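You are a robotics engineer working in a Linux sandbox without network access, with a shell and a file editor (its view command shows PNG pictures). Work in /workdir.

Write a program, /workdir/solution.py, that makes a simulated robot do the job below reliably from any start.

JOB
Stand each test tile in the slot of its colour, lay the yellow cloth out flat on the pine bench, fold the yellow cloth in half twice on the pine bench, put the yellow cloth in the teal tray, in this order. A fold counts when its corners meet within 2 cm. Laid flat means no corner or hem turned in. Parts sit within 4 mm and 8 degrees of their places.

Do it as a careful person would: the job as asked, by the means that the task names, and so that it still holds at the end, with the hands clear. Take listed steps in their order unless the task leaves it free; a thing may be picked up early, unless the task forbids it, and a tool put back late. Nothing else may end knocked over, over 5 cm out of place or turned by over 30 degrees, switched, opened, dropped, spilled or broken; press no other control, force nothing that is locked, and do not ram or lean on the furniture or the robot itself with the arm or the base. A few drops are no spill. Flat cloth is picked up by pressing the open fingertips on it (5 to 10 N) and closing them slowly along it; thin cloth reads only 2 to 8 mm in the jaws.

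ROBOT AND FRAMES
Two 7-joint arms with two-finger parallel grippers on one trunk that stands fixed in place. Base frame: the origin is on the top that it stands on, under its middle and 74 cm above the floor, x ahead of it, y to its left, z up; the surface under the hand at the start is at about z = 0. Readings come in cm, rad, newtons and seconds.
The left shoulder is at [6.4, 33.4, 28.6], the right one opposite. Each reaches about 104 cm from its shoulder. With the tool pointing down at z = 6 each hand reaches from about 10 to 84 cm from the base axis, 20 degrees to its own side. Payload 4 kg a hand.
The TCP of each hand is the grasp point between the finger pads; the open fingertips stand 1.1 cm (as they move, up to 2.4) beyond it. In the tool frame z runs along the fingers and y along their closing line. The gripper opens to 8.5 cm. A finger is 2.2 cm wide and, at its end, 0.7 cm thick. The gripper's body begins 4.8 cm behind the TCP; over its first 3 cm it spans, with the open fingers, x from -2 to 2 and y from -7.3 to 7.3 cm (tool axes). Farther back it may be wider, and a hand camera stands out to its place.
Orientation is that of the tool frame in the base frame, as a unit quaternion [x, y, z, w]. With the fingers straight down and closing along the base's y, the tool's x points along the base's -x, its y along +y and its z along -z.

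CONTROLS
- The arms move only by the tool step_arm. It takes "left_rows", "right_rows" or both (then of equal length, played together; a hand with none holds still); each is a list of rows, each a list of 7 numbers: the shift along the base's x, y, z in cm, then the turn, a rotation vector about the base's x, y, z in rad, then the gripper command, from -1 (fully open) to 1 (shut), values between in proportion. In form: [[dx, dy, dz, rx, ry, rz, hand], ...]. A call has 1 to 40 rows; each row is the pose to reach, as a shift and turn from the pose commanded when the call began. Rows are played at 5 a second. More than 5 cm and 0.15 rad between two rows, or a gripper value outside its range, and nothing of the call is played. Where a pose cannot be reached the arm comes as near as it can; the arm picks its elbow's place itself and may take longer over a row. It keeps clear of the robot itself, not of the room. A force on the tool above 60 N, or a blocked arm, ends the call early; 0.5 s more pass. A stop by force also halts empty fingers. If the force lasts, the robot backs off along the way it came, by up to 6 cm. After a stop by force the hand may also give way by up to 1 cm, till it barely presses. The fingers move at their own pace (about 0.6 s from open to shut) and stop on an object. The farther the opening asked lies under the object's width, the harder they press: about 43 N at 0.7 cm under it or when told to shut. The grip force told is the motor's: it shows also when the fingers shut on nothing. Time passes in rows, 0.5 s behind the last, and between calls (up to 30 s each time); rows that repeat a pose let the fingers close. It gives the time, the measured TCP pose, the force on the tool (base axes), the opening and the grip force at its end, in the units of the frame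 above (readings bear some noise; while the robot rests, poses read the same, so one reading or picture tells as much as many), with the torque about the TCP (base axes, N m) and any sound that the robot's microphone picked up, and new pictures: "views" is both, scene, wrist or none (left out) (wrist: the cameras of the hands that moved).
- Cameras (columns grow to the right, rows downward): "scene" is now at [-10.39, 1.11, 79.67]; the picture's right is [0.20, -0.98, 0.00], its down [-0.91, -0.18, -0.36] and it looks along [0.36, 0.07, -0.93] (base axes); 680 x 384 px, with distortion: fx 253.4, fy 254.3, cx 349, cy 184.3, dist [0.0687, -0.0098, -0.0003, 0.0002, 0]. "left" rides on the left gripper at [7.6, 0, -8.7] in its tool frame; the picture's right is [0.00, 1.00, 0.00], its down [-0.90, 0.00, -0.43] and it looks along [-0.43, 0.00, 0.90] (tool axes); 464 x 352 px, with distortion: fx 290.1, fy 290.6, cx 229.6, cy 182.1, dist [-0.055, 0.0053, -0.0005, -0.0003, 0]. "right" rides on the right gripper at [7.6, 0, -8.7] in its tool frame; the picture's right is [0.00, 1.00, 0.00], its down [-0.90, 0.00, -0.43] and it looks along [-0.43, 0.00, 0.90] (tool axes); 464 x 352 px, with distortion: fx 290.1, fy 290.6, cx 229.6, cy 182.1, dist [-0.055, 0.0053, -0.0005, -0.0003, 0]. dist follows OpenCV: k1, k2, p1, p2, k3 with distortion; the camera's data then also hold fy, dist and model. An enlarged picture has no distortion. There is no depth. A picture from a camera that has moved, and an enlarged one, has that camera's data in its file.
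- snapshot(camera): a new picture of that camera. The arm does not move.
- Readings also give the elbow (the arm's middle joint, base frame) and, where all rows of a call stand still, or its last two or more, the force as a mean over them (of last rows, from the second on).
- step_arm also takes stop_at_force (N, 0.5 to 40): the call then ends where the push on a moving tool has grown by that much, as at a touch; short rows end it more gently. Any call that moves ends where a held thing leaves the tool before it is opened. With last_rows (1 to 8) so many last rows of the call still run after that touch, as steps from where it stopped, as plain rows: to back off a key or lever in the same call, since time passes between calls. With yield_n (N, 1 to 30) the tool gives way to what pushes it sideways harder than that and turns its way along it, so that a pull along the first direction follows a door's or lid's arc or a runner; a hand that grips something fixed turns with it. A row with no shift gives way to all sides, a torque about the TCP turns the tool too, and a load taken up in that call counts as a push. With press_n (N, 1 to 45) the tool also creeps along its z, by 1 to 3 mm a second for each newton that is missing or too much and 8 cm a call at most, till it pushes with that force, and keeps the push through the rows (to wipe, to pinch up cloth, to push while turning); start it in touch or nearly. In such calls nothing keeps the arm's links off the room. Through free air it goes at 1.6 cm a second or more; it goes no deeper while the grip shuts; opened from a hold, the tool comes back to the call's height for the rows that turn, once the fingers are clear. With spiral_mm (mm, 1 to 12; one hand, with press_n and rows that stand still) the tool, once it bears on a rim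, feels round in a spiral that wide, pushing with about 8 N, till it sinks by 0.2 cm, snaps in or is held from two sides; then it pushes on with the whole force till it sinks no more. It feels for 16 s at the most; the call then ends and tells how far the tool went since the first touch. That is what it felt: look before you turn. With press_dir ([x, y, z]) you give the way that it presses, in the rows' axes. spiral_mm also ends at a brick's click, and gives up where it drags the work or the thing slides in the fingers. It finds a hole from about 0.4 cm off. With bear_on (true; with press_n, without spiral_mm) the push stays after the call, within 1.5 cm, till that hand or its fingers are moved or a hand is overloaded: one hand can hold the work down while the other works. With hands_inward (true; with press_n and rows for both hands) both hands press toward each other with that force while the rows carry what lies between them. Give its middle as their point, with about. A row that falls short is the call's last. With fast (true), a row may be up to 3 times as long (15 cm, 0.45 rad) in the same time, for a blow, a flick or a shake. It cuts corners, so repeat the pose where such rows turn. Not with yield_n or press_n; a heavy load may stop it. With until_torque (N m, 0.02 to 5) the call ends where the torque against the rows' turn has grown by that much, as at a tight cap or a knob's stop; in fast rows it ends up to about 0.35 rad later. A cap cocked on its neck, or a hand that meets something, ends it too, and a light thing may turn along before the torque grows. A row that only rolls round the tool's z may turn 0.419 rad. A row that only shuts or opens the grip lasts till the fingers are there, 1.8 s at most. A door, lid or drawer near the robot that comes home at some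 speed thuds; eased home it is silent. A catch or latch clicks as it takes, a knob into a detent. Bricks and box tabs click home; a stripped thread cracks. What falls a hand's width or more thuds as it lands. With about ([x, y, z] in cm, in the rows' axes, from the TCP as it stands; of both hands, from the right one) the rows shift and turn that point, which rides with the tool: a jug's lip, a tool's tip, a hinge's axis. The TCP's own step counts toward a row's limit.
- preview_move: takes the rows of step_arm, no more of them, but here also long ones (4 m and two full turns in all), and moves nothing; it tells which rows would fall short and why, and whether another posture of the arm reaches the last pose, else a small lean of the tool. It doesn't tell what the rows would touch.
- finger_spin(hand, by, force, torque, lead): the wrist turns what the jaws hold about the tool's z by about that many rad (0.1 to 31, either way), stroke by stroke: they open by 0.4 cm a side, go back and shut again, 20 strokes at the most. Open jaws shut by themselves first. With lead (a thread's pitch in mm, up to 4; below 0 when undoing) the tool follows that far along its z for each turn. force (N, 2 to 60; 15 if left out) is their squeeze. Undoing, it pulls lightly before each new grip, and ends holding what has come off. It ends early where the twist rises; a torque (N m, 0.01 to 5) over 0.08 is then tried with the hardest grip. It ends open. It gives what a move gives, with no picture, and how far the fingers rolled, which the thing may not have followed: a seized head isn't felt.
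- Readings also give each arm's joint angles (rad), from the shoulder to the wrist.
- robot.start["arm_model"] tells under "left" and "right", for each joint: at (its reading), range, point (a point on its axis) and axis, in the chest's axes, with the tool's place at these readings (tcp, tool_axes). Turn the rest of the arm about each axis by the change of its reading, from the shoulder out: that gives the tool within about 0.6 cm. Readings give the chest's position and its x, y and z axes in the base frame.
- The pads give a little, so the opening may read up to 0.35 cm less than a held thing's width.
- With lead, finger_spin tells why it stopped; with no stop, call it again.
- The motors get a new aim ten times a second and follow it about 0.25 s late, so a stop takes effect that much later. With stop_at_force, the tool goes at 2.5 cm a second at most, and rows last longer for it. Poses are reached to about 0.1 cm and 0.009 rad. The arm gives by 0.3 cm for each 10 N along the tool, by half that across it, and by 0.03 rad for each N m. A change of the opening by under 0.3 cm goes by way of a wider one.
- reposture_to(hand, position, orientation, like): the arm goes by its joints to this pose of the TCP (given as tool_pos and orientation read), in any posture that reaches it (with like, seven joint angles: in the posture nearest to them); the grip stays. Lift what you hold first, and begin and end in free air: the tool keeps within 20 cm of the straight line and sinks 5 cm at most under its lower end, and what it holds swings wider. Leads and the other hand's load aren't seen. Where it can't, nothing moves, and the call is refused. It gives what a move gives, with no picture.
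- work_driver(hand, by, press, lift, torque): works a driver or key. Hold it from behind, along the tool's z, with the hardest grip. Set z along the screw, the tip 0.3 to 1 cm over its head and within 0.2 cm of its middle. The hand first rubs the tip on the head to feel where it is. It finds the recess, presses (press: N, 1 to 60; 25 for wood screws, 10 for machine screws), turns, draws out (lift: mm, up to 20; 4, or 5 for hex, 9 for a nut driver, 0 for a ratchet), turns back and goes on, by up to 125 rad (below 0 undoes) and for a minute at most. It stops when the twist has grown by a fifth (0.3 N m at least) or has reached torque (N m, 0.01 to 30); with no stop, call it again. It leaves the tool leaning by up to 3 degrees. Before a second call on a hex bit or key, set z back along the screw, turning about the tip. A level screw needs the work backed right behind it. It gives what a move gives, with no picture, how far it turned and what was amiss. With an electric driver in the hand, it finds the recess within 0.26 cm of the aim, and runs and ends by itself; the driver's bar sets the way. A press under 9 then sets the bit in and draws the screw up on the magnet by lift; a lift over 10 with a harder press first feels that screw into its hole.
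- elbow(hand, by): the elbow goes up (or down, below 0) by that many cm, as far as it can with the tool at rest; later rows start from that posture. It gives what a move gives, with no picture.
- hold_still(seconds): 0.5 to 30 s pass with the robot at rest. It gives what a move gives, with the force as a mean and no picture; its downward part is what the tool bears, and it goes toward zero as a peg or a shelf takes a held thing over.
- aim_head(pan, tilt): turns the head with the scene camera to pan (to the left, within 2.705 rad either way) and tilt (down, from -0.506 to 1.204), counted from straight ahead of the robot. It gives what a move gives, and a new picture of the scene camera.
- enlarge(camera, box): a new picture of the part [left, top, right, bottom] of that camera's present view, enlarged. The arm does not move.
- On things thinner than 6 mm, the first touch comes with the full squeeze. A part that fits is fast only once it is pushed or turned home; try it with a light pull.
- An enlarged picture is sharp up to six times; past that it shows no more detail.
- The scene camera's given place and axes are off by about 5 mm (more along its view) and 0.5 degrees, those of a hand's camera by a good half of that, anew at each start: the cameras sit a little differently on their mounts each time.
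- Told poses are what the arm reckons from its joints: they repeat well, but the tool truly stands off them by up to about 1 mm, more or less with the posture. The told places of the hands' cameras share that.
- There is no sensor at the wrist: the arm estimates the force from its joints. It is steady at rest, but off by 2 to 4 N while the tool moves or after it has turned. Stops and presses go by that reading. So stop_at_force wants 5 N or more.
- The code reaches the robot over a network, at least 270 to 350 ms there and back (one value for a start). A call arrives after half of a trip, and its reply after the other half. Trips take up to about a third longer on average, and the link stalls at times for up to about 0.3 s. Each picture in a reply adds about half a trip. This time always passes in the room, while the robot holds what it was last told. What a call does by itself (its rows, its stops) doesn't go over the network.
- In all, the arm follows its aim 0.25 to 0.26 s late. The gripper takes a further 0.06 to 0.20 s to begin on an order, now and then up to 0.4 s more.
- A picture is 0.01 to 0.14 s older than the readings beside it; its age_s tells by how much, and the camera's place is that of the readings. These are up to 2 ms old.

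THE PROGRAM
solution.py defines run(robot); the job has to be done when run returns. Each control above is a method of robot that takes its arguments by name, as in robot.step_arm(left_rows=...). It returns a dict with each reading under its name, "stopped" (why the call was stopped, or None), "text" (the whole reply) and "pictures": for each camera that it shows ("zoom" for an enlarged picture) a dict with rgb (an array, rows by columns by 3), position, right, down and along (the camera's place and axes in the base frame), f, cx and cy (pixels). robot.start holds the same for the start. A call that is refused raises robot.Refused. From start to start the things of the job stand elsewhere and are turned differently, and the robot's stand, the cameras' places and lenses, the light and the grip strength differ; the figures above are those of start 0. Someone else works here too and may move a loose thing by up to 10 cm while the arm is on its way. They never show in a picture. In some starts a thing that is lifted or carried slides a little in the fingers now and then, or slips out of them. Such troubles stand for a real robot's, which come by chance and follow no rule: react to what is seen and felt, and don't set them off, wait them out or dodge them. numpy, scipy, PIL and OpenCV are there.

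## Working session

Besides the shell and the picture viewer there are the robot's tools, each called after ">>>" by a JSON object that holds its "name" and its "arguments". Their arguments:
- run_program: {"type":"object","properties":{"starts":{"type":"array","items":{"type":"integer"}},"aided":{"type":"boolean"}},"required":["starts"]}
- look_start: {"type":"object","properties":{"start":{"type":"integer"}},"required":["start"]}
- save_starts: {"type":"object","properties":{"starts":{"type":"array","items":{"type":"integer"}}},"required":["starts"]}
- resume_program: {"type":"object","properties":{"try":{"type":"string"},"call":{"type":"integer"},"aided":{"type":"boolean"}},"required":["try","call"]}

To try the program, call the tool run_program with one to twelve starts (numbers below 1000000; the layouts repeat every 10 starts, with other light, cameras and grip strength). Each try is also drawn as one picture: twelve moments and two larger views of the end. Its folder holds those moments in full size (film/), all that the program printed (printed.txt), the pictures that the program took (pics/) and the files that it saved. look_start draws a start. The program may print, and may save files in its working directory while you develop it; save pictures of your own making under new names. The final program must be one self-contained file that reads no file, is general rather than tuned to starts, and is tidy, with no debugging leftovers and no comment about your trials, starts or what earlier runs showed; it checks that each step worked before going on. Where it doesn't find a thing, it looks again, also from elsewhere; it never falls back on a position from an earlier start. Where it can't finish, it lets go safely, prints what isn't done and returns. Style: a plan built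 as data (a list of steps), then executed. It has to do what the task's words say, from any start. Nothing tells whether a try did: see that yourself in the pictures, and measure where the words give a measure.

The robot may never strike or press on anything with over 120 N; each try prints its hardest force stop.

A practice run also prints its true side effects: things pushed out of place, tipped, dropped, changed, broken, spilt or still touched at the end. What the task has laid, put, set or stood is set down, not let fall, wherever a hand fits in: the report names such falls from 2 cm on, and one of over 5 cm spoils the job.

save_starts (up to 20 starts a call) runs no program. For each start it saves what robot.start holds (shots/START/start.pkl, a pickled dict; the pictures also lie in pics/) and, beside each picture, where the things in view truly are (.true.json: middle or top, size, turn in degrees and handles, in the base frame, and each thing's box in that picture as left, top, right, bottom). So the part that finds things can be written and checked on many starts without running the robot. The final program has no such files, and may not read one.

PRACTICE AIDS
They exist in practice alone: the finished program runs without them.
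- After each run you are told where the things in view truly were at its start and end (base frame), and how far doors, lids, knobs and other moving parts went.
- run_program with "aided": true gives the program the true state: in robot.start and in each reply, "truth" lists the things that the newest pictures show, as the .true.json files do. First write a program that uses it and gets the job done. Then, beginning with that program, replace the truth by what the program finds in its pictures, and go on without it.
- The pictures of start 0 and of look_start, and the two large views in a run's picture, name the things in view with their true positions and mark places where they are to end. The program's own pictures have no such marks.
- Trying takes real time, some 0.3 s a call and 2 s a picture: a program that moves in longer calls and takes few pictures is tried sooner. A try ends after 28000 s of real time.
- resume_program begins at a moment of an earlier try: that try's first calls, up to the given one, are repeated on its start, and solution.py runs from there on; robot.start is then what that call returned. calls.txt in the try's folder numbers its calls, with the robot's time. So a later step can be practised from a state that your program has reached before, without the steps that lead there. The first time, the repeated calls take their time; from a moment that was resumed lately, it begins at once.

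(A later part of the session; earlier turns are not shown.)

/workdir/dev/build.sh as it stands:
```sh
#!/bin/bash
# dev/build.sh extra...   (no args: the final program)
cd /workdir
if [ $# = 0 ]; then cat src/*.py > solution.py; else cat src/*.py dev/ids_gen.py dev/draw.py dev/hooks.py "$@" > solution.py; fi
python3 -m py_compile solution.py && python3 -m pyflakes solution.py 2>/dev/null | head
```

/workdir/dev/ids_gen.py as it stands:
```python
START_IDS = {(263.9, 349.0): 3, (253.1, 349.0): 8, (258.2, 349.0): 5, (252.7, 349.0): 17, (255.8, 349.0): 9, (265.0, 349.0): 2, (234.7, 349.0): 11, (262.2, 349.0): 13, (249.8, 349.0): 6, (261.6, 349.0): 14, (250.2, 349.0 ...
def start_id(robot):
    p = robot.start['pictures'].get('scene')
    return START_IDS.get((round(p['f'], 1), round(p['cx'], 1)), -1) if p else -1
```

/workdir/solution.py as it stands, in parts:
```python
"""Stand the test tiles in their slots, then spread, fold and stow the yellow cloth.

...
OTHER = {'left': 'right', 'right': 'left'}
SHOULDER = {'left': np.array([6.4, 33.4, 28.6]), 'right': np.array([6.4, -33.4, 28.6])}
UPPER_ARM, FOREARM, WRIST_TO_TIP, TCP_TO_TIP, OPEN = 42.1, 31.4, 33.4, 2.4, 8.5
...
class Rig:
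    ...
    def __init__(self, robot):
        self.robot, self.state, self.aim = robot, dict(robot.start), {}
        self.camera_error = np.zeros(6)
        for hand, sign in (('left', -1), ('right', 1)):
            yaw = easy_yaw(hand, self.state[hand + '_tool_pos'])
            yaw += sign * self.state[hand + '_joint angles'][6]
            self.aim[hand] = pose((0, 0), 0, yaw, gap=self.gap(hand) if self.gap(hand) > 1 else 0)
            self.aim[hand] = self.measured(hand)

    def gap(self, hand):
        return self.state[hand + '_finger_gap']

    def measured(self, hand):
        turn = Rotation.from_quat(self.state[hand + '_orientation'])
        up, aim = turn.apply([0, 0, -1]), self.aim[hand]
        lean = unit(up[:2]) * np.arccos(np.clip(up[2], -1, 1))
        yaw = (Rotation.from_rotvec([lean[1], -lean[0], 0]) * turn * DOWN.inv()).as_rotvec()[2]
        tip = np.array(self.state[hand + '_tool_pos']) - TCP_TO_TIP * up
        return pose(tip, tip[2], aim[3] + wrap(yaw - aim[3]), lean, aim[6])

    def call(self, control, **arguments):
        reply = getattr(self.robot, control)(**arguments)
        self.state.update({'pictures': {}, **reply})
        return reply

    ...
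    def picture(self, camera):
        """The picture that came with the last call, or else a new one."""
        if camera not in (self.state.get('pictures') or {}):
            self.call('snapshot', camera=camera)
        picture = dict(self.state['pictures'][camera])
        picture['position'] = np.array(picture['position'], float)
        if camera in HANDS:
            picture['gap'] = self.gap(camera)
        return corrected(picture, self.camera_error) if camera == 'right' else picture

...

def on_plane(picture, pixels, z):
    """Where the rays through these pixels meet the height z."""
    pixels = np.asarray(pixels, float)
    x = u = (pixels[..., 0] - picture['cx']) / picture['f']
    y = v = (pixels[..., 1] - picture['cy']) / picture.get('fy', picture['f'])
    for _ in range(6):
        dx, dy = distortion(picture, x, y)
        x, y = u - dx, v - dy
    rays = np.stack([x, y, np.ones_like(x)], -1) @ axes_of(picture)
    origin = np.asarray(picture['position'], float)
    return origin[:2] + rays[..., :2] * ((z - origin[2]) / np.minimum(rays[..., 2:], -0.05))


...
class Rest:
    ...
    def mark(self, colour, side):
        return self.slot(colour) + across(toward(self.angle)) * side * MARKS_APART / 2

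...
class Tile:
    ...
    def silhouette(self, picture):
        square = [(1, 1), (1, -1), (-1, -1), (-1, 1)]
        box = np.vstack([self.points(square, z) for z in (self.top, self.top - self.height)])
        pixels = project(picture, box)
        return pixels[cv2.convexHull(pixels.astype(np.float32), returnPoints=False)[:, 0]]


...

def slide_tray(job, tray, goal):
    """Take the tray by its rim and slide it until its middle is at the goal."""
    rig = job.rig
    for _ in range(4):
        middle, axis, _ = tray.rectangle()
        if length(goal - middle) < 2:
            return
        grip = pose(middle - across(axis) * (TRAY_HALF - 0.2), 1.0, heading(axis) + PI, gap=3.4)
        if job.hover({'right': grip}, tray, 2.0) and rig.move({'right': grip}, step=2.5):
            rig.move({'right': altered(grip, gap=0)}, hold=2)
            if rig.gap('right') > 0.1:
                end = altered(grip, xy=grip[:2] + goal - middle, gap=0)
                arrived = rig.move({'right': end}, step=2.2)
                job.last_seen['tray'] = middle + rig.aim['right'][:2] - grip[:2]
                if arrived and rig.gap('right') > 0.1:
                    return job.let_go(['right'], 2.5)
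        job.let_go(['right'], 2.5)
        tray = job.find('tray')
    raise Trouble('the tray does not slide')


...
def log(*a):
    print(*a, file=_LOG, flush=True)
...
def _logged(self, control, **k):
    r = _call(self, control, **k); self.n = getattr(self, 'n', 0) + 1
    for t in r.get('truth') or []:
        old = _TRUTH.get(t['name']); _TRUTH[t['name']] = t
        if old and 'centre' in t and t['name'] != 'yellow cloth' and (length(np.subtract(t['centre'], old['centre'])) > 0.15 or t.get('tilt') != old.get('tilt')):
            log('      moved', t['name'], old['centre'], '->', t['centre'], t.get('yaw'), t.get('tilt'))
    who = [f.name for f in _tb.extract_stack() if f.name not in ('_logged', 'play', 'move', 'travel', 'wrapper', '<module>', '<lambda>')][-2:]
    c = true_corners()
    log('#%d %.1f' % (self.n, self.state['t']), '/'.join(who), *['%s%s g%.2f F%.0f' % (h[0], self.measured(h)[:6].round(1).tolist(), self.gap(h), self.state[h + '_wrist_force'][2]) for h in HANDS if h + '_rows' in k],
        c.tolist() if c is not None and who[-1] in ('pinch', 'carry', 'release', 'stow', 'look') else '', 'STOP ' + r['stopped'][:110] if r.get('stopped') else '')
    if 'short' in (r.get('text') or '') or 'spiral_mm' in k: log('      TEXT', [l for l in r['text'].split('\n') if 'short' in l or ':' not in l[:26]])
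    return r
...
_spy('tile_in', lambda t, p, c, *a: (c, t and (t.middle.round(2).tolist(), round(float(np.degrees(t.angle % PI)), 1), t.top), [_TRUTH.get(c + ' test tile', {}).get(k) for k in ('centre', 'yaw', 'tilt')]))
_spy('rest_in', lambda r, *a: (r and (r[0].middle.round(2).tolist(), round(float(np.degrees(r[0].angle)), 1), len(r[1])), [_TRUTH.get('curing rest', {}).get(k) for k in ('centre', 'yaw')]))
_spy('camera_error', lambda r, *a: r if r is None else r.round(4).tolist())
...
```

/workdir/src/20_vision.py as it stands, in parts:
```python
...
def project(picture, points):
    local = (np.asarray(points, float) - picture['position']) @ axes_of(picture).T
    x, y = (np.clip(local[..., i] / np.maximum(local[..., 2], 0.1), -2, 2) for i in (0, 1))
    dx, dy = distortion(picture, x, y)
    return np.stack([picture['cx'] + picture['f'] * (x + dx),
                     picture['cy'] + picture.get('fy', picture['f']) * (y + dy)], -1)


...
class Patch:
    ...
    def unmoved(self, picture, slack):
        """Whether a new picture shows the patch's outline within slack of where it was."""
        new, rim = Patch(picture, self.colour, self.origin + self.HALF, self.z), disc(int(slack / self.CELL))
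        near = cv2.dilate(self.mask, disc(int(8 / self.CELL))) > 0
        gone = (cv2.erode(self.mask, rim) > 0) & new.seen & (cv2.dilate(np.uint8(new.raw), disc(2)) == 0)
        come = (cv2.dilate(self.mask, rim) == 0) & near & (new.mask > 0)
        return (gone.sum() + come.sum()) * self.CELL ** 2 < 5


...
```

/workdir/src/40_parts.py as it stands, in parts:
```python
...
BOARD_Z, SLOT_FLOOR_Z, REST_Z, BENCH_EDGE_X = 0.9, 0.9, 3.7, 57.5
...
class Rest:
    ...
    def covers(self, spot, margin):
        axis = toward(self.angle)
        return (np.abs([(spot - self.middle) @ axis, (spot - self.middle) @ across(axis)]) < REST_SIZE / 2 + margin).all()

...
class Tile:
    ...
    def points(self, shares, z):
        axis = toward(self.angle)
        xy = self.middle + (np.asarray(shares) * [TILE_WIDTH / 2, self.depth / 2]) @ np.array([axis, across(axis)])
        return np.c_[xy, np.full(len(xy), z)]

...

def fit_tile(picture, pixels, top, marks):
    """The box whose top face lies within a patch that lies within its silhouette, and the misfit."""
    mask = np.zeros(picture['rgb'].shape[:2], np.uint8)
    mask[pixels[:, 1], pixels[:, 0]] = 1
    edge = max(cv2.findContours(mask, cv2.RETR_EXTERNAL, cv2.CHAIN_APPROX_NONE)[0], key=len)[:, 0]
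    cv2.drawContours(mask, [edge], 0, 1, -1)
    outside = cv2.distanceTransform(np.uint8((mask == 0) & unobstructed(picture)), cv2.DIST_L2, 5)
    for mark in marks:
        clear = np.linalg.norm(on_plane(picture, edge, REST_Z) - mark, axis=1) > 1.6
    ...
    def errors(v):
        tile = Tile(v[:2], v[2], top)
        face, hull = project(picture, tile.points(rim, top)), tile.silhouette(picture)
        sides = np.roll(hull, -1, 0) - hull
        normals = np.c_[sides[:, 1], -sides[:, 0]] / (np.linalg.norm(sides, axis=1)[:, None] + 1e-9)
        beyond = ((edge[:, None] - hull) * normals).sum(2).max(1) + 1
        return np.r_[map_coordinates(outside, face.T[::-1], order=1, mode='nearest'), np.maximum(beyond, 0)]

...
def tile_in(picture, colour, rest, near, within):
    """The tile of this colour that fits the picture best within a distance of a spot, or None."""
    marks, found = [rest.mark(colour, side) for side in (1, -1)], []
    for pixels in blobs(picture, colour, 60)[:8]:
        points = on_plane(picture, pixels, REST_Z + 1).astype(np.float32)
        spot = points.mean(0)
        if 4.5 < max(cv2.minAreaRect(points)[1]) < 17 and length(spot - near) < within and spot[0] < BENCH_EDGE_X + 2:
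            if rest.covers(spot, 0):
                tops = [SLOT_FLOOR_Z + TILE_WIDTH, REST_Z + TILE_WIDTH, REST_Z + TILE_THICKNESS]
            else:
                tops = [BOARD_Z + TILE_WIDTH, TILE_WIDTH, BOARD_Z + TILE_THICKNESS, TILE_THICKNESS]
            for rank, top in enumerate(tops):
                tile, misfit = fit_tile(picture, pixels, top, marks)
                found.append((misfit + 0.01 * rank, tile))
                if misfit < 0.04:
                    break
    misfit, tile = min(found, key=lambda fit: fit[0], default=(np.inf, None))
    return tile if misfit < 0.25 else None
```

```bash
cd /workdir && cat > dev/mock.py <<'EOF'
"""crude kinematic stand-in for the robot: catches typos, row limits, reach"""
import sys, os, pickle, json, numpy as np, cv2, inspect
from scipy.spatial.transform import Rotation as R
os.makedirs('/workdir/tmp/mock', exist_ok=True); os.chdir('/workdir/tmp/mock')
S = {}; exec(compile(open('/workdir/solution.py').read(), 'solution.py', 'exec'), S)
class Robot:
    class Refused(Exception): pass
    def __init__(s, n):
        s.start = pickle.load(open(f'/workdir/shots/{n}/start.pkl', 'rb')); s.t = 0
        T = {}
        for c in ('scene', 'right'): T.update({t['name']: t for t in json.load(open(f'/workdir/shots/{n}/pics/000_{c}.true.json'))['things']})
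        s.p = {h: np.array(s.start[h + '_tool_pos'], float) for h in S['HANDS']}; s.R = {h: R.from_quat(s.start[h + '_orientation']) for h in s.p}; s.g = {h: 8.5 for h in s.p}
        s.rest = S['Rest'](T['curing rest']['centre'][:2], np.radians(T['curing rest']['yaw'] - 90), ('blue', 'cream', 'red', 'green'))
        ax = S['toward'](s.rest.angle); s.tiles = {c: S['Tile'](s.rest.middle - 13.3 * S['across'](ax) + ax * 5.6 * (i - 1.5), s.rest.angle + np.pi / 2, 6.9) for i, c in enumerate(['cream', 'green', 'blue', 'red'])}
        s.dy = T['yellow cloth']['centre'][1] + 14; s.tray = np.array([46.8, -17.4 + s.dy]); s.held = None
        s.cloth = np.array([[36, -14], [28, -8], [17, -6], [13, -9], [15, -17], [20, -20], [31, -19]]) + [0, s.dy]; s.stage = 0; s.worst = 0
    def pic(s, h):
        p = dict(s.start['pictures'][h]); 
        if h == 'scene': return p
        p['position'] = s.p[h] + s.R[h].apply([7.6, 0, -8.7]); p['right'], p['down'], p['along'] = s.R[h].apply([[0, 1, 0], [-0.9032, 0, -0.4292], [-0.4292, 0, 0.9032]])
        v, u = np.indices((352, 464)); xy = S['on_plane'](p, np.dstack([u, v]), 0.2); im = np.zeros((352, 464, 3), np.uint8); im[:] = (130, 90, 55)
        def flat(poly, z, col):
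            xy = S['on_plane'](p, np.dstack([u, v]), z); m = np.zeros((2000, 2000), np.uint8); cv2.fillPoly(m, [np.int32((np.array(poly) + [20, 120]) * 10)], 1)
            i = np.clip(np.int32((xy + [20, 120]) * 10), 0, 1999); im[m[i[..., 1], i[..., 0]] > 0] = col
        sq = np.array([(1, 1), (1, -1), (-1, -1), (-1, 1)])
        flat(np.array([40, 19 + s.dy]) + sq * [10, 13], 1, (55, 65, 85)); flat(s.tray + sq * 9.5, 2.5, (70, 110, 105)); flat(s.cloth, 0.2, (170, 135, 45))
        C = dict(green=(70, 110, 55), red=(140, 50, 45), cream=(200, 180, 150), blue=(65, 100, 135)); ax = S['toward'](s.rest.angle)
        for c in C:
            for side in (1, -1):
                q = s.rest.mark(c, side) + (sq * [1.15, 0.62]) @ np.array([ax, S['across'](ax)]); cv2.fillPoly(im, [np.int32(S['project'](p, np.c_[q, [3.7] * 4]) * 16)], C[c], shift=4)
        for c, t in s.tiles.items():
            if s.held != c: cv2.fillPoly(im, [np.int32(t.silhouette(p) * 16)], C[c], shift=4)
        p['rgb'] = im; return p
    def reply(s, cams):
        r = dict(t=round(s.t, 1), stopped=None, text='', pictures={c: s.pic(c) for c in cams})
        for h in s.p: r.update({h + '_tool_pos': s.p[h].tolist(), h + '_orientation': s.R[h].as_quat().tolist(), h + '_finger_gap': max(s.g[h], 1.55 if s.held in s.tiles and h == 'right' else 0.25), h + '_wrist_force': [0, 0, 0]})
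        return r
    def snapshot(s, camera): return s.reply([camera])
    def step_arm(s, left_rows=None, right_rows=None, views='none', **k):
        rows = {h: np.array(r) for h, r in (('left', left_rows), ('right', right_rows)) if r is not None}; json.dumps([left_rows, right_rows, k])
        assert len({len(r) for r in rows.values()}) == 1
        stack = [f.function for f in inspect.stack()]
        for h, r in rows.items():
            assert 1 <= len(r) <= 40
            z = np.vstack([np.zeros(7), r]); step = np.linalg.norm(np.diff(z[:, :3], axis=0), axis=1).max(); turn = (R.from_rotvec(z[1:, 3:6]) * R.from_rotvec(z[:-1, 3:6]).inv()).magnitude().max()
            assert step <= 5 and turn <= 0.15, (step, turn)
            for row in r:
                q = s.p[h] + row[:3]; w = q - (R.from_rotvec(row[3:6]) * s.R[h]).apply([0, 0, 31]) - S['SHOULDER'][h]; d = np.linalg.norm(w)
                if not 25.5 < d < 72: print('REACH', h, round(d, 1), q.round(0), stack[2:6]); break
            s.p[h] = s.p[h] + r[-1, :3]; s.R[h] = R.from_rotvec(r[-1, 3:6]) * s.R[h]; g = (1 - r[-1, 6]) * 4.25
            if h == 'right':
                tip = s.p[h] + s.R[h].apply([0, 0, 2.4])
                if g < 0.1 and s.held is None:
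                    s.held = next((c for c, t in s.tiles.items() if np.linalg.norm(t.middle - tip[:2]) < 1), 'tray' if 'slide_tray' in stack else None); s.at = tip
                elif g > 2 and s.held:
                    if s.held == 'tray':
                        if np.linalg.norm(s.cloth.mean(0) - s.tray) < 5: s.cloth = s.cloth + (tip - s.at)[:2]
                        s.tray = s.tray + (tip - s.at)[:2]
                    else: s.tiles[s.held].middle = tip[:2]
                    s.held = None
            s.g[h] = g
        if 'release' in stack or ('let_go' in stack and any('stow' in f for f in stack)):
            c = np.array([40.5, -13 + s.dy]); sq = np.array([(1, 1), (1, -1), (-1, -1), (-1, 1)]); s.stage += 1
            s.cloth = {1: c + np.array([[-15, 0], [-5, 8], [8, 11], [14, -9], [-3, -7]]), 2: c + np.array([[-13.8, 13.8], [-13.8, -13.8], [13, -13.8], [13, 5], [5, 13]]), 3: c + sq * 13.8, 4: c + sq * [13.8, 6.9], 5: c + sq * 6.9}.get(s.stage, s.tray + sq * 6.9)
        s.t += 0.2 * len(r) + 0.9
        return s.reply([c for c in rows] if views != 'none' else [])
r = Robot(int(sys.argv[1])); S['run'](r); print('done', r.t, r.tray)
EOF
time python3 dev/mock.py 7; cut -c1-170 tmp/mock/log.txt | grep -v "^#" | head -60; python3 dev/mock.py 1
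```

```text
tiles: Trouble('the green tile does not go into its slot')
flat 4 209.8 
fold1 
fold2 5.5 12 
stow 1 
cloth: Trouble('the tray does not slide')
done 322.50000000000006 [ 46.8        -43.29999983]
variant 7 2.5 5.5 12 1
   > rest_in (([39.79, -63.8], 6.0, 8), [None, None]) (0.1s)
   > rest_in (([39.81, -63.8], 6.0, 8), [None, None]) (0.0s)
   > rest_in (([39.8, -63.79], 5.9, 8), [None, None]) (0.0s)
   > camera_error [0.0072, -0.0139, -0.026, 0.0007, 0.0003, -0.0002] (0.0s)
   > rest_in (([39.8, -63.79], 5.9, 8), [None, None]) (0.0s)
   > rest_unmoved True (0.0s)
   > tile_in ('green', ([38.37, -77.21], 97.4, 6.9), [None, None, None]) (0.4s)
   > tile_in ('green', ([38.42, -77.37], 95.9, 6.9), [None, None, None]) (0.4s)
   > rest_unmoved True (0.0s)
   > rest_unmoved True (0.0s)
   > tile_in ('green', ([46.0, -63.53], 95.9, 9.7), [None, None, None]) (0.3s)
   > tile_in ('green', ([46.68, -63.39], 95.6, 6.9), [None, None, None]) (0.3s)
   > rest_unmoved True (0.0s)
   > rest_unmoved True (0.0s)
   > tile_in ('green', ([46.0, -63.54], 95.9, 9.7), [None, None, None]) (0.3s)
   > tile_in ('green', ([46.68, -63.39], 95.6, 6.9), [None, None, None]) (0.3s)
   > rest_unmoved True (0.0s)
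   > rest_unmoved True (0.0s)
   > tile_in ('green', ([46.0, -63.53], 95.9, 9.7), [None, None, None]) (0.3s)
   > tile_in ('green', ([46.64, -63.15], 97.6, 6.9), [None, None, None]) (0.3s)
   > rest_unmoved True (0.0s)
   > rest_unmoved True (0.0s)
   > tile_in ('green', ([46.0, -63.53], 95.9, 9.7), [None, None, None]) (0.3s)
   > tile_in ('green', ([46.64, -63.14], 97.6, 6.9), [None, None, None]) (0.3s)
   > rest_unmoved True (0.0s)
   > rest_unmoved True (0.0s)
   > tile_in ('green', ([46.0, -63.53], 96.0, 9.7), [None, None, None]) (0.3s)
   > tile_in ('green', ([46.8, -65.61], 95.7, 9.7), [None, None, None]) (0.3s)
Traceback (most recent call last):
  File "solution.py", line 1174, in run
    for colour in TILE_COLOURS: place_tile(job, colour)
                                ~~~~~~~~~~^^^^^^^^^^^^^
  File "solution.py", line 840, in place_tile
    raise Trouble(f'the {colour} tile does not go into its slot')
Trouble: the green tile does not go into its slot

== tray [ 46.91 -17.5 ] 0.0 [18.8 19. ] None None
place [ 40.5        -13.80091727]
== cloth 1 t 132.1 [ 24.  -13.9] [23.1 13.2] misfit [4.7 3.4] 
== cloth 2 t 157.3 [ 39.5 -14.9] [25.5 21. ] misfit [11.   7.8] 
== cloth 3 t 185.0 [ 40.1 -13.1] [26.8 27.4] misfit [6.1 4.2] 
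== cloth 4 t 209.8 [ 40.5 -13.1] [27.6 27.4] misfit [0.3 0.2] 
== cloth 5 t 234.0 [ 40.6 -13.1] [27.4 13.8] misfit [0.2 0.2] 
== cloth 6 t 258.2 [ 40.6 -13.1] [13.8 13.8] misfit [0.3 0.2] 
== tray [ 46.9 -43.2] 0.0 [19. 19.] None None
== cloth 7 t 288.2 [ 46.8 -43.3] [13.6 13.8] misfit [0.2 0.1] 
== tray [ 46.9  -43.23] 0.0 [19.  19.1] None None
   > MOVED? teal
== tray [ 46.9  -43.25] 0.0 [19.  19.2] None None
   > MOVED? teal
== tray [ 46.9  -43.24] 0.0 [19.  19.2] None None
   > MOVED? teal
== tray [ 46.9  -43.25] 0.0 [19.  19.2] None None
   > MOVED? teal
== tray [ 46.9  -43.25] 0.0 [19.  19.2] None None
Traceback (most recent call last):
  File "solution.py", line 1184, in run
    return_tray(job)
    ~~~~~~~~~~~^^^^^
tiles: Trouble('the green tile does not go into its slot')
flat 4 197.3 
fold1 
fold2 7 10 
stow 1 
cloth: Trouble('the tray does not slide')
done 311.00000000000006 [ 46.8        -58.00607625]
real	0m19.838s
user	0m18.711s
sys	0m1.412s
```

```bash
cd /workdir && python3 - <<'EOF'
s=open('src/20_vision.py').read()
s=s.replace("gone = (cv2.erode(self.mask, rim) > 0)","gone = (cv2.erode(self.mask & self.raw, rim) > 0)")
open('src/20_vision.py','w').write(s)
s=open('src/40_parts.py').read()
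s=s.replace("def fit_tile(picture, pixels, top, marks):","def fit_tile(picture, pixels, top, marks, sides_show):")
s=s.replace("""        return np.r_[map_coordinates(outside, face.T[::-1], order=1, mode='nearest'), np.maximum(beyond, 0)]""",
"""        foot = project(picture, tile.points(rim[::3], max(top - tile.height, REST_Z * (top > seated - 0.01) * on_rest)))
        bare = [map_coordinates(outside, points.T[::-1], order=1, mode='nearest') for points in (face, foot)]
        return np.r_[bare[0], 0.5 * sides_show * bare[1], np.maximum(beyond, 0)]""".replace("max(top - tile.height, REST_Z * (top > seated - 0.01) * on_rest)","max(top - tile.height, ground)"))
s=s.replace("def fit_tile(picture, pixels, top, marks, sides_show):","def fit_tile(picture, pixels, top, ground, marks, sides_show):")
s=s.replace("fit_tile(picture, pixels, top, marks)","fit_tile(picture, pixels, top, REST_Z * rest.covers(spot, 0), marks, colour != 'cream')")
s=s.replace("misfit + 0.01 * rank","misfit + 0.025 * min(rank, 1)").replace("if misfit < 0.04:","if misfit < 0.05:")
open('src/40_parts.py','w').write(s)
EOF
dev/build.sh dev/x1.py; python3 dev/t2.py | head -16; python3 dev/mock.py 7; cut -c1-170 tmp/mock/log.txt | grep -v "^#" | grep -v unmoved | head -40; python3 dev/mock.py 5; python3 dev/mock.py 1; grep "^#" tmp/mock/log.txt | cut -c1-150 | sed -n '1,14p;50,80p'
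```

```text
(array([ 38.57, -63.94]), np.float64(8.8), ('blue', 'cream', 'red', 'green'), 7)
(array([ 38.63, -63.84]), np.float64(8.9), ('blue', 'cream', 'red', 'green'), 8)
(array([ 38.72, -63.82]), np.float64(-171.0), ('green', 'red', 'cream', 'blue'), 8)
(array([ 38.77, -63.66]), np.float64(8.8), ('blue', 'cream', 'red', 'green'), 7)
[-0.08877649 -0.00224863  0.12566415  0.00470022 -0.00527577 -0.00370002]
rest (array([ 38.8, -63.8]), np.float64(8.6))
   green [ 38.04 -76.95] 96.8 6.9 0.40s
   red [ 49.01 -75.28] 99.7 6.9 0.43s
   cream [ 32.53 -77.89] 99.1 6.9 0.42s
   blue [ 43.68 -76.18] 97.2 6.9 0.21s
rest (array([ 38.78, -63.78]), np.float64(8.8))
   green [ 38.   -77.02] 97.9 6.9 0.08s
   red [ 49.08 -75.49] 98.7 6.9 0.08s
   cream [ 32.45 -77.89] 98.7 6.9 0.76s
   blue [ 43.66 -76.31] 98.5 6.9 0.07s
rest (array([ 38.81, -63.78]), np.float64(-171.3))
tiles: Trouble('the red tile does not go into its slot')
flat 4 242.6 
fold1 
fold2 5.5 12 
stow 1 
done 334.60000000000014 [ 46.80869751 -17.57247794]
variant 7 2.5 5.5 12 1
   > rest_in (([39.79, -63.8], 6.0, 8), [None, None]) (0.1s)
   > rest_in (([39.81, -63.8], 6.0, 8), [None, None]) (0.0s)
   > rest_in (([39.8, -63.79], 5.9, 8), [None, None]) (0.0s)
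   > camera_error [0.0072, -0.0139, -0.026, 0.0007, 0.0003, -0.0002] (0.0s)
   > rest_in (([39.8, -63.79], 5.9, 8), [None, None]) (0.0s)
   > tile_in ('green', ([38.37, -77.23], 97.3, 6.9), [None, None, None]) (0.5s)
   > tile_in ('green', ([38.43, -77.34], 96.0, 6.9), [None, None, None]) (0.1s)
   > tile_in ('green', ([46.71, -63.09], 96.2, 6.9), [None, None, None]) (0.3s)
   > tile_in ('red', ([49.58, -76.17], 94.9, 6.9), [None, None, None]) (0.4s)
   > tile_in ('red', ([49.55, -76.18], 96.1, 6.9), [None, None, None]) (0.2s)
   > tile_in ('red', ([41.76, -63.79], 96.7, 9.7), [None, None, None]) (0.2s)
   > tile_in ('red', ([42.09, -63.75], 96.3, 6.9), [None, None, None]) (0.3s)
   > tile_in ('red', ([41.76, -63.79], 96.7, 9.7), [None, None, None]) (0.2s)
   > tile_in ('red', ([42.12, -64.07], 96.1, 6.9), [None, None, None]) (0.2s)
   > tile_in ('red', ([41.76, -63.79], 96.7, 9.7), [None, None, None]) (0.2s)
   > tile_in ('red', ([42.12, -64.07], 96.1, 6.9), [None, None, None]) (0.3s)
   > tile_in ('red', ([41.76, -63.79], 96.7, 9.7), [None, None, None]) (0.2s)
   > tile_in ('red', ([42.12, -64.07], 96.1, 6.9), [None, None, None]) (0.2s)
   > tile_in ('red', ([41.76, -63.79], 96.7, 9.7), [None, None, None]) (0.2s)
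   > tile_in ('red', ([42.12, -64.07], 96.1, 6.9), [None, None, None]) (0.2s)
Traceback (most recent call last):
  File "solution.py", line 1176, in run
    for colour in TILE_COLOURS: place_tile(job, colour)
                                ~~~~~~~~~~^^^^^^^^^^^^^
  File "solution.py", line 842, in place_tile
    raise Trouble(f'the {colour} tile does not go into its slot')
Trouble: the red tile does not go into its slot

== tray [ 46.91 -17.5 ] 0.0 [18.8 19. ] None None
place [ 40.5        -13.80091727]
== cloth 1 t 164.9 [ 24.  -13.9] [23.1 13.2] misfit [4.7 3.4] 
== cloth 2 t 190.1 [ 39.5 -14.9] [25.5 21. ] misfit [11.   7.8] 
== cloth 3 t 217.8 [ 40.1 -13.1] [26.8 27.4] misfit [6.1 4.2] 
== cloth 4 t 242.6 [ 40.5 -13.1] [27.6 27.4] misfit [0.3 0.2] 
== cloth 5 t 266.8 [ 40.6 -13.1] [27.4 13.8] misfit [0.2 0.2] 
== cloth 6 t 291.0 [ 40.6 -13.1] [13.8 13.8] misfit [0.3 0.2] 
== tray [ 46.9 -43.2] 0.0 [19. 19.] None None
== cloth 7 t 321.0 [ 46.8 -43.3] [13.6 13.8] misfit [0.2 0.1] 
== tray [ 46.9  -43.23] 0.0 [19.  19.1] None None
tiles: Trouble('the red tile does not go into its slot')
flat 4 241.8 
fold1 
fold2 7 16 
stow 5 
done 332.0000000000001 [ 46.8        -17.48470146]
tiles: Trouble('the red tile does not go into its slot')
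flat 4 229.6 
fold1 
fold2 7 10 
stow 1 
done 322.59999999999997 [ 46.80004578 -32.38295308]
#1 3.1 find_rest/look l[42.5, -4.0, 22.0, 0.7, 0.0, 0.0] g4.00 F0 r[33.3, -86.0, 31.7, 0.0, -0.1, -0.0] g8.50 F0  
#2 8.6 find_rest/look l[42.5, 4.0, 22.0, 0.9, 0.0, 0.0] g4.00 F0 r[32.2, -78.0, 23.9, 2.9, -0.3, -0.0] g8.50 F0  
#3 10.5 find_rest/look l[42.5, 4.7, 22.0, 0.9, 0.0, 0.0] g4.00 F0 r[32.1, -77.3, 23.1, 3.1, -0.3, -0.0] g8.50 F0  
#4 14.8 find_rest/look l[42.5, 4.7, 22.0, 0.9, 0.0, 0.0] g4.00 F0 r[37.5, -72.2, 16.1, 1.6, -0.0, 0.3] g8.50 F0  
#5 17.3 survey_tile/look r[38.0, -71.7, 31.1, 1.5, 0.0, 0.3] g8.50 F0  
#6 20.0 place_tile/pick_tile r[33.5, -90.2, 11.9, 1.5, -0.0, -0.0] g8.50 F0  
#7 21.9 place_tile/pick_tile r[33.5, -90.3, 7.9, 1.5, -0.0, -0.0] g3.40 F0  
#8 23.6 place_tile/pick_tile r[33.5, -90.3, 4.3, 1.5, -0.0, -0.0] g3.40 F0  
#9 24.9 place_tile/pick_tile r[33.5, -90.3, 4.3, 1.5, -0.0, -0.0] g1.55 F0  
#10 28.8 place_tile/seat_tile r[44.4, -77.9, 11.1, 1.5, -0.0, -0.0] g1.55 F0  
#11 30.3 place_tile/seat_tile r[44.4, -77.9, 7.8, 1.5, -0.0, -0.0] g1.55 F0  
#12 32.8 seat_tile/lower_tile r[44.4, -77.9, 4.1, 1.5, -0.0, -0.0] g1.55 F0  
#13 34.7 seat_tile/let_go r[44.4, -77.9, 10.0, 1.5, -0.0, -0.0] g2.60 F0  
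#14 37.2 survey_tile/look r[36.0, -78.3, 25.1, 1.5, 0.0, 0.3] g8.50 F0  
#50 108.6 place_tile/pick_tile r[39.7, -77.7, 4.3, 1.5, 0.0, 0.0] g3.40 F0  
#51 109.9 place_tile/pick_tile r[39.7, -77.7, 4.3, 1.5, 0.0, 0.0] g1.55 F0  
#52 112.4 place_tile/seat_tile r[39.8, -77.5, 11.1, 1.5, 0.0, 0.0] g1.55 F0  
#53 113.9 place_tile/seat_tile r[39.8, -77.5, 7.8, 1.5, 0.0, 0.0] g1.55 F0  
#54 116.4 seat_tile/lower_tile r[39.8, -77.5, 4.1, 1.5, 0.0, 0.0] g1.55 F0  
#55 118.3 seat_tile/let_go r[39.8, -77.5, 10.0, 1.5, 0.0, 0.0] g2.60 F0  
#56 120.8 survey_tile/look r[36.0, -78.3, 25.1, 1.5, 0.0, 0.3] g8.50 F0  
#57 122.7 place_tile/pick_tile r[39.4, -77.6, 14.7, 1.5, 0.0, 0.0] g8.50 F0  
#58 124.6 place_tile/pick_tile r[39.7, -78.6, 7.9, 1.5, 0.0, 0.0] g3.40 F0  
#59 126.3 place_tile/pick_tile r[39.7, -78.6, 4.3, 1.5, 0.0, 0.0] g3.40 F0  
#60 127.6 place_tile/pick_tile r[39.7, -78.6, 4.3, 1.5, 0.0, 0.0] g0.25 F0  
#61 129.5 pick_tile/let_go r[39.7, -78.6, 10.0, 1.5, 0.0, 0.0] g3.40 F0  
#62 131.2 run/let_go r[39.7, -78.6, 10.0, 1.5, 0.0, 0.0] g4.00 F0  
#63 135.7 find/look l[42.5, 1.4, 22.0, 0.9, 0.0, 0.0] g4.00 F0 r[40.0, -30.6, 41.1, 3.1, -0.3, -0.0] g8.50 F0  
#64 138.8 slide_tray/hover l[42.5, -9.7, 22.0, 0.9, 0.0, 0.0] g4.00 F0 r[46.9, -41.7, 10.5, 3.1, -0.0, -0.0] g3.40 F0  
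#65 140.5 make_room/slide_tray r[46.9, -41.7, 1.0, 3.1, -0.0, -0.0] g3.40 F0  
#66 142.0 make_room/slide_tray r[46.9, -41.7, 1.0, 3.1, -0.0, -0.0] g0.25 F0  
#67 145.3 make_room/slide_tray r[46.9, -67.2, 1.0, 3.1, -0.0, -0.0] g0.25 F0  
#68 147.4 slide_tray/let_go r[46.9, -67.2, 10.0, 3.1, -0.0, -0.0] g2.50 F0  
#69 151.9 find/look l[42.5, 3.4, 22.0, 0.9, 0.0, 0.0] g4.00 F0 r[30.0, -22.5, 41.1, 1.6, -0.0, 0.3] g8.50 F0  
#70 156.0 spread_cloth/hover l[21.6, -28.4, 8.2, 2.4, 0.0, 0.0] g4.00 F0 r[42.5, -60.4, 22.0, 1.6, -0.0, 0.0] g4.00 F0  
#71 157.7 spread_cloth/pinch l[21.6, -28.4, 0.5, 2.4, 0.0, 0.0] g4.00 F0  
#72 160.8 spread_cloth/pinch l[21.6, -28.4, 0.5, 2.4, 0.0, 0.0] g0.25 F0  
#73 162.7 spread_cloth/pinch l[21.6, -28.4, 2.5, 2.4, 0.0, 0.0] g0.25 F0  
#74 166.6 lay_by_point/carry l[55.5, -28.6, 38.0, 2.4, -0.6, 0.3] g0.25 F0  
#75 171.5 lay_by_point/carry l[22.5, -28.6, 2.5, 2.4, -0.0, 0.0] g0.25 F0  
#76 173.6 lay_by_point/release l[20.0, -28.6, 7.5, 2.4, -0.0, 0.0] g4.50 F0  
#77 177.7 find/look l[42.5, 3.4, 22.0, 2.4, -0.0, 0.0] g4.00 F0 r[40.5, -22.6, 41.1, 1.6, -0.0, 0.3] g8.50 F0  
#78 180.8 spread_cloth/hover l[46.8, -19.2, 8.2, 1.8, -0.0, 0.0] g3.40 F0 r[51.6, -35.1, 8.2, 1.8, -0.0, 0.0] g3.40 F0  
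#79 182.5 spread_cloth/pinch l[46.8, -19.2, 0.6, 1.8, -0.0, 0.0] g3.40 F0 r[51.6, -35.1, 0.6, 1.8, -0.0, 0.0] g3.40 F0  
#80 185.6 spread_cloth/pinch l[46.8, -19.2, 0.6, 1.8, -0.0, 0.0] g0.25 F0 r[51.6, -35.1, 0.6, 1.8, -0.0, 0.0] g0.25 F0  
```

```bash
cd /workdir && python3 - <<'EOF'
s=open('src/40_parts.py').read()
s=s.replace("misfit + 0.025 * min(rank, 1)","misfit + (0.1 if rest.covers(spot, 0) else 0.025) * min(rank, 1)")
open('src/40_parts.py','w').write(s)
EOF
dev/build.sh dev/x1.py; python3 dev/mock.py 7
```

```text
tiles: Trouble('the blue tile does not go into its slot')
flat 4 296.6 
fold1 
fold2 5.5 12 
stow 1 
done 388.60000000000025 [ 46.80869751 -17.57247794]
```

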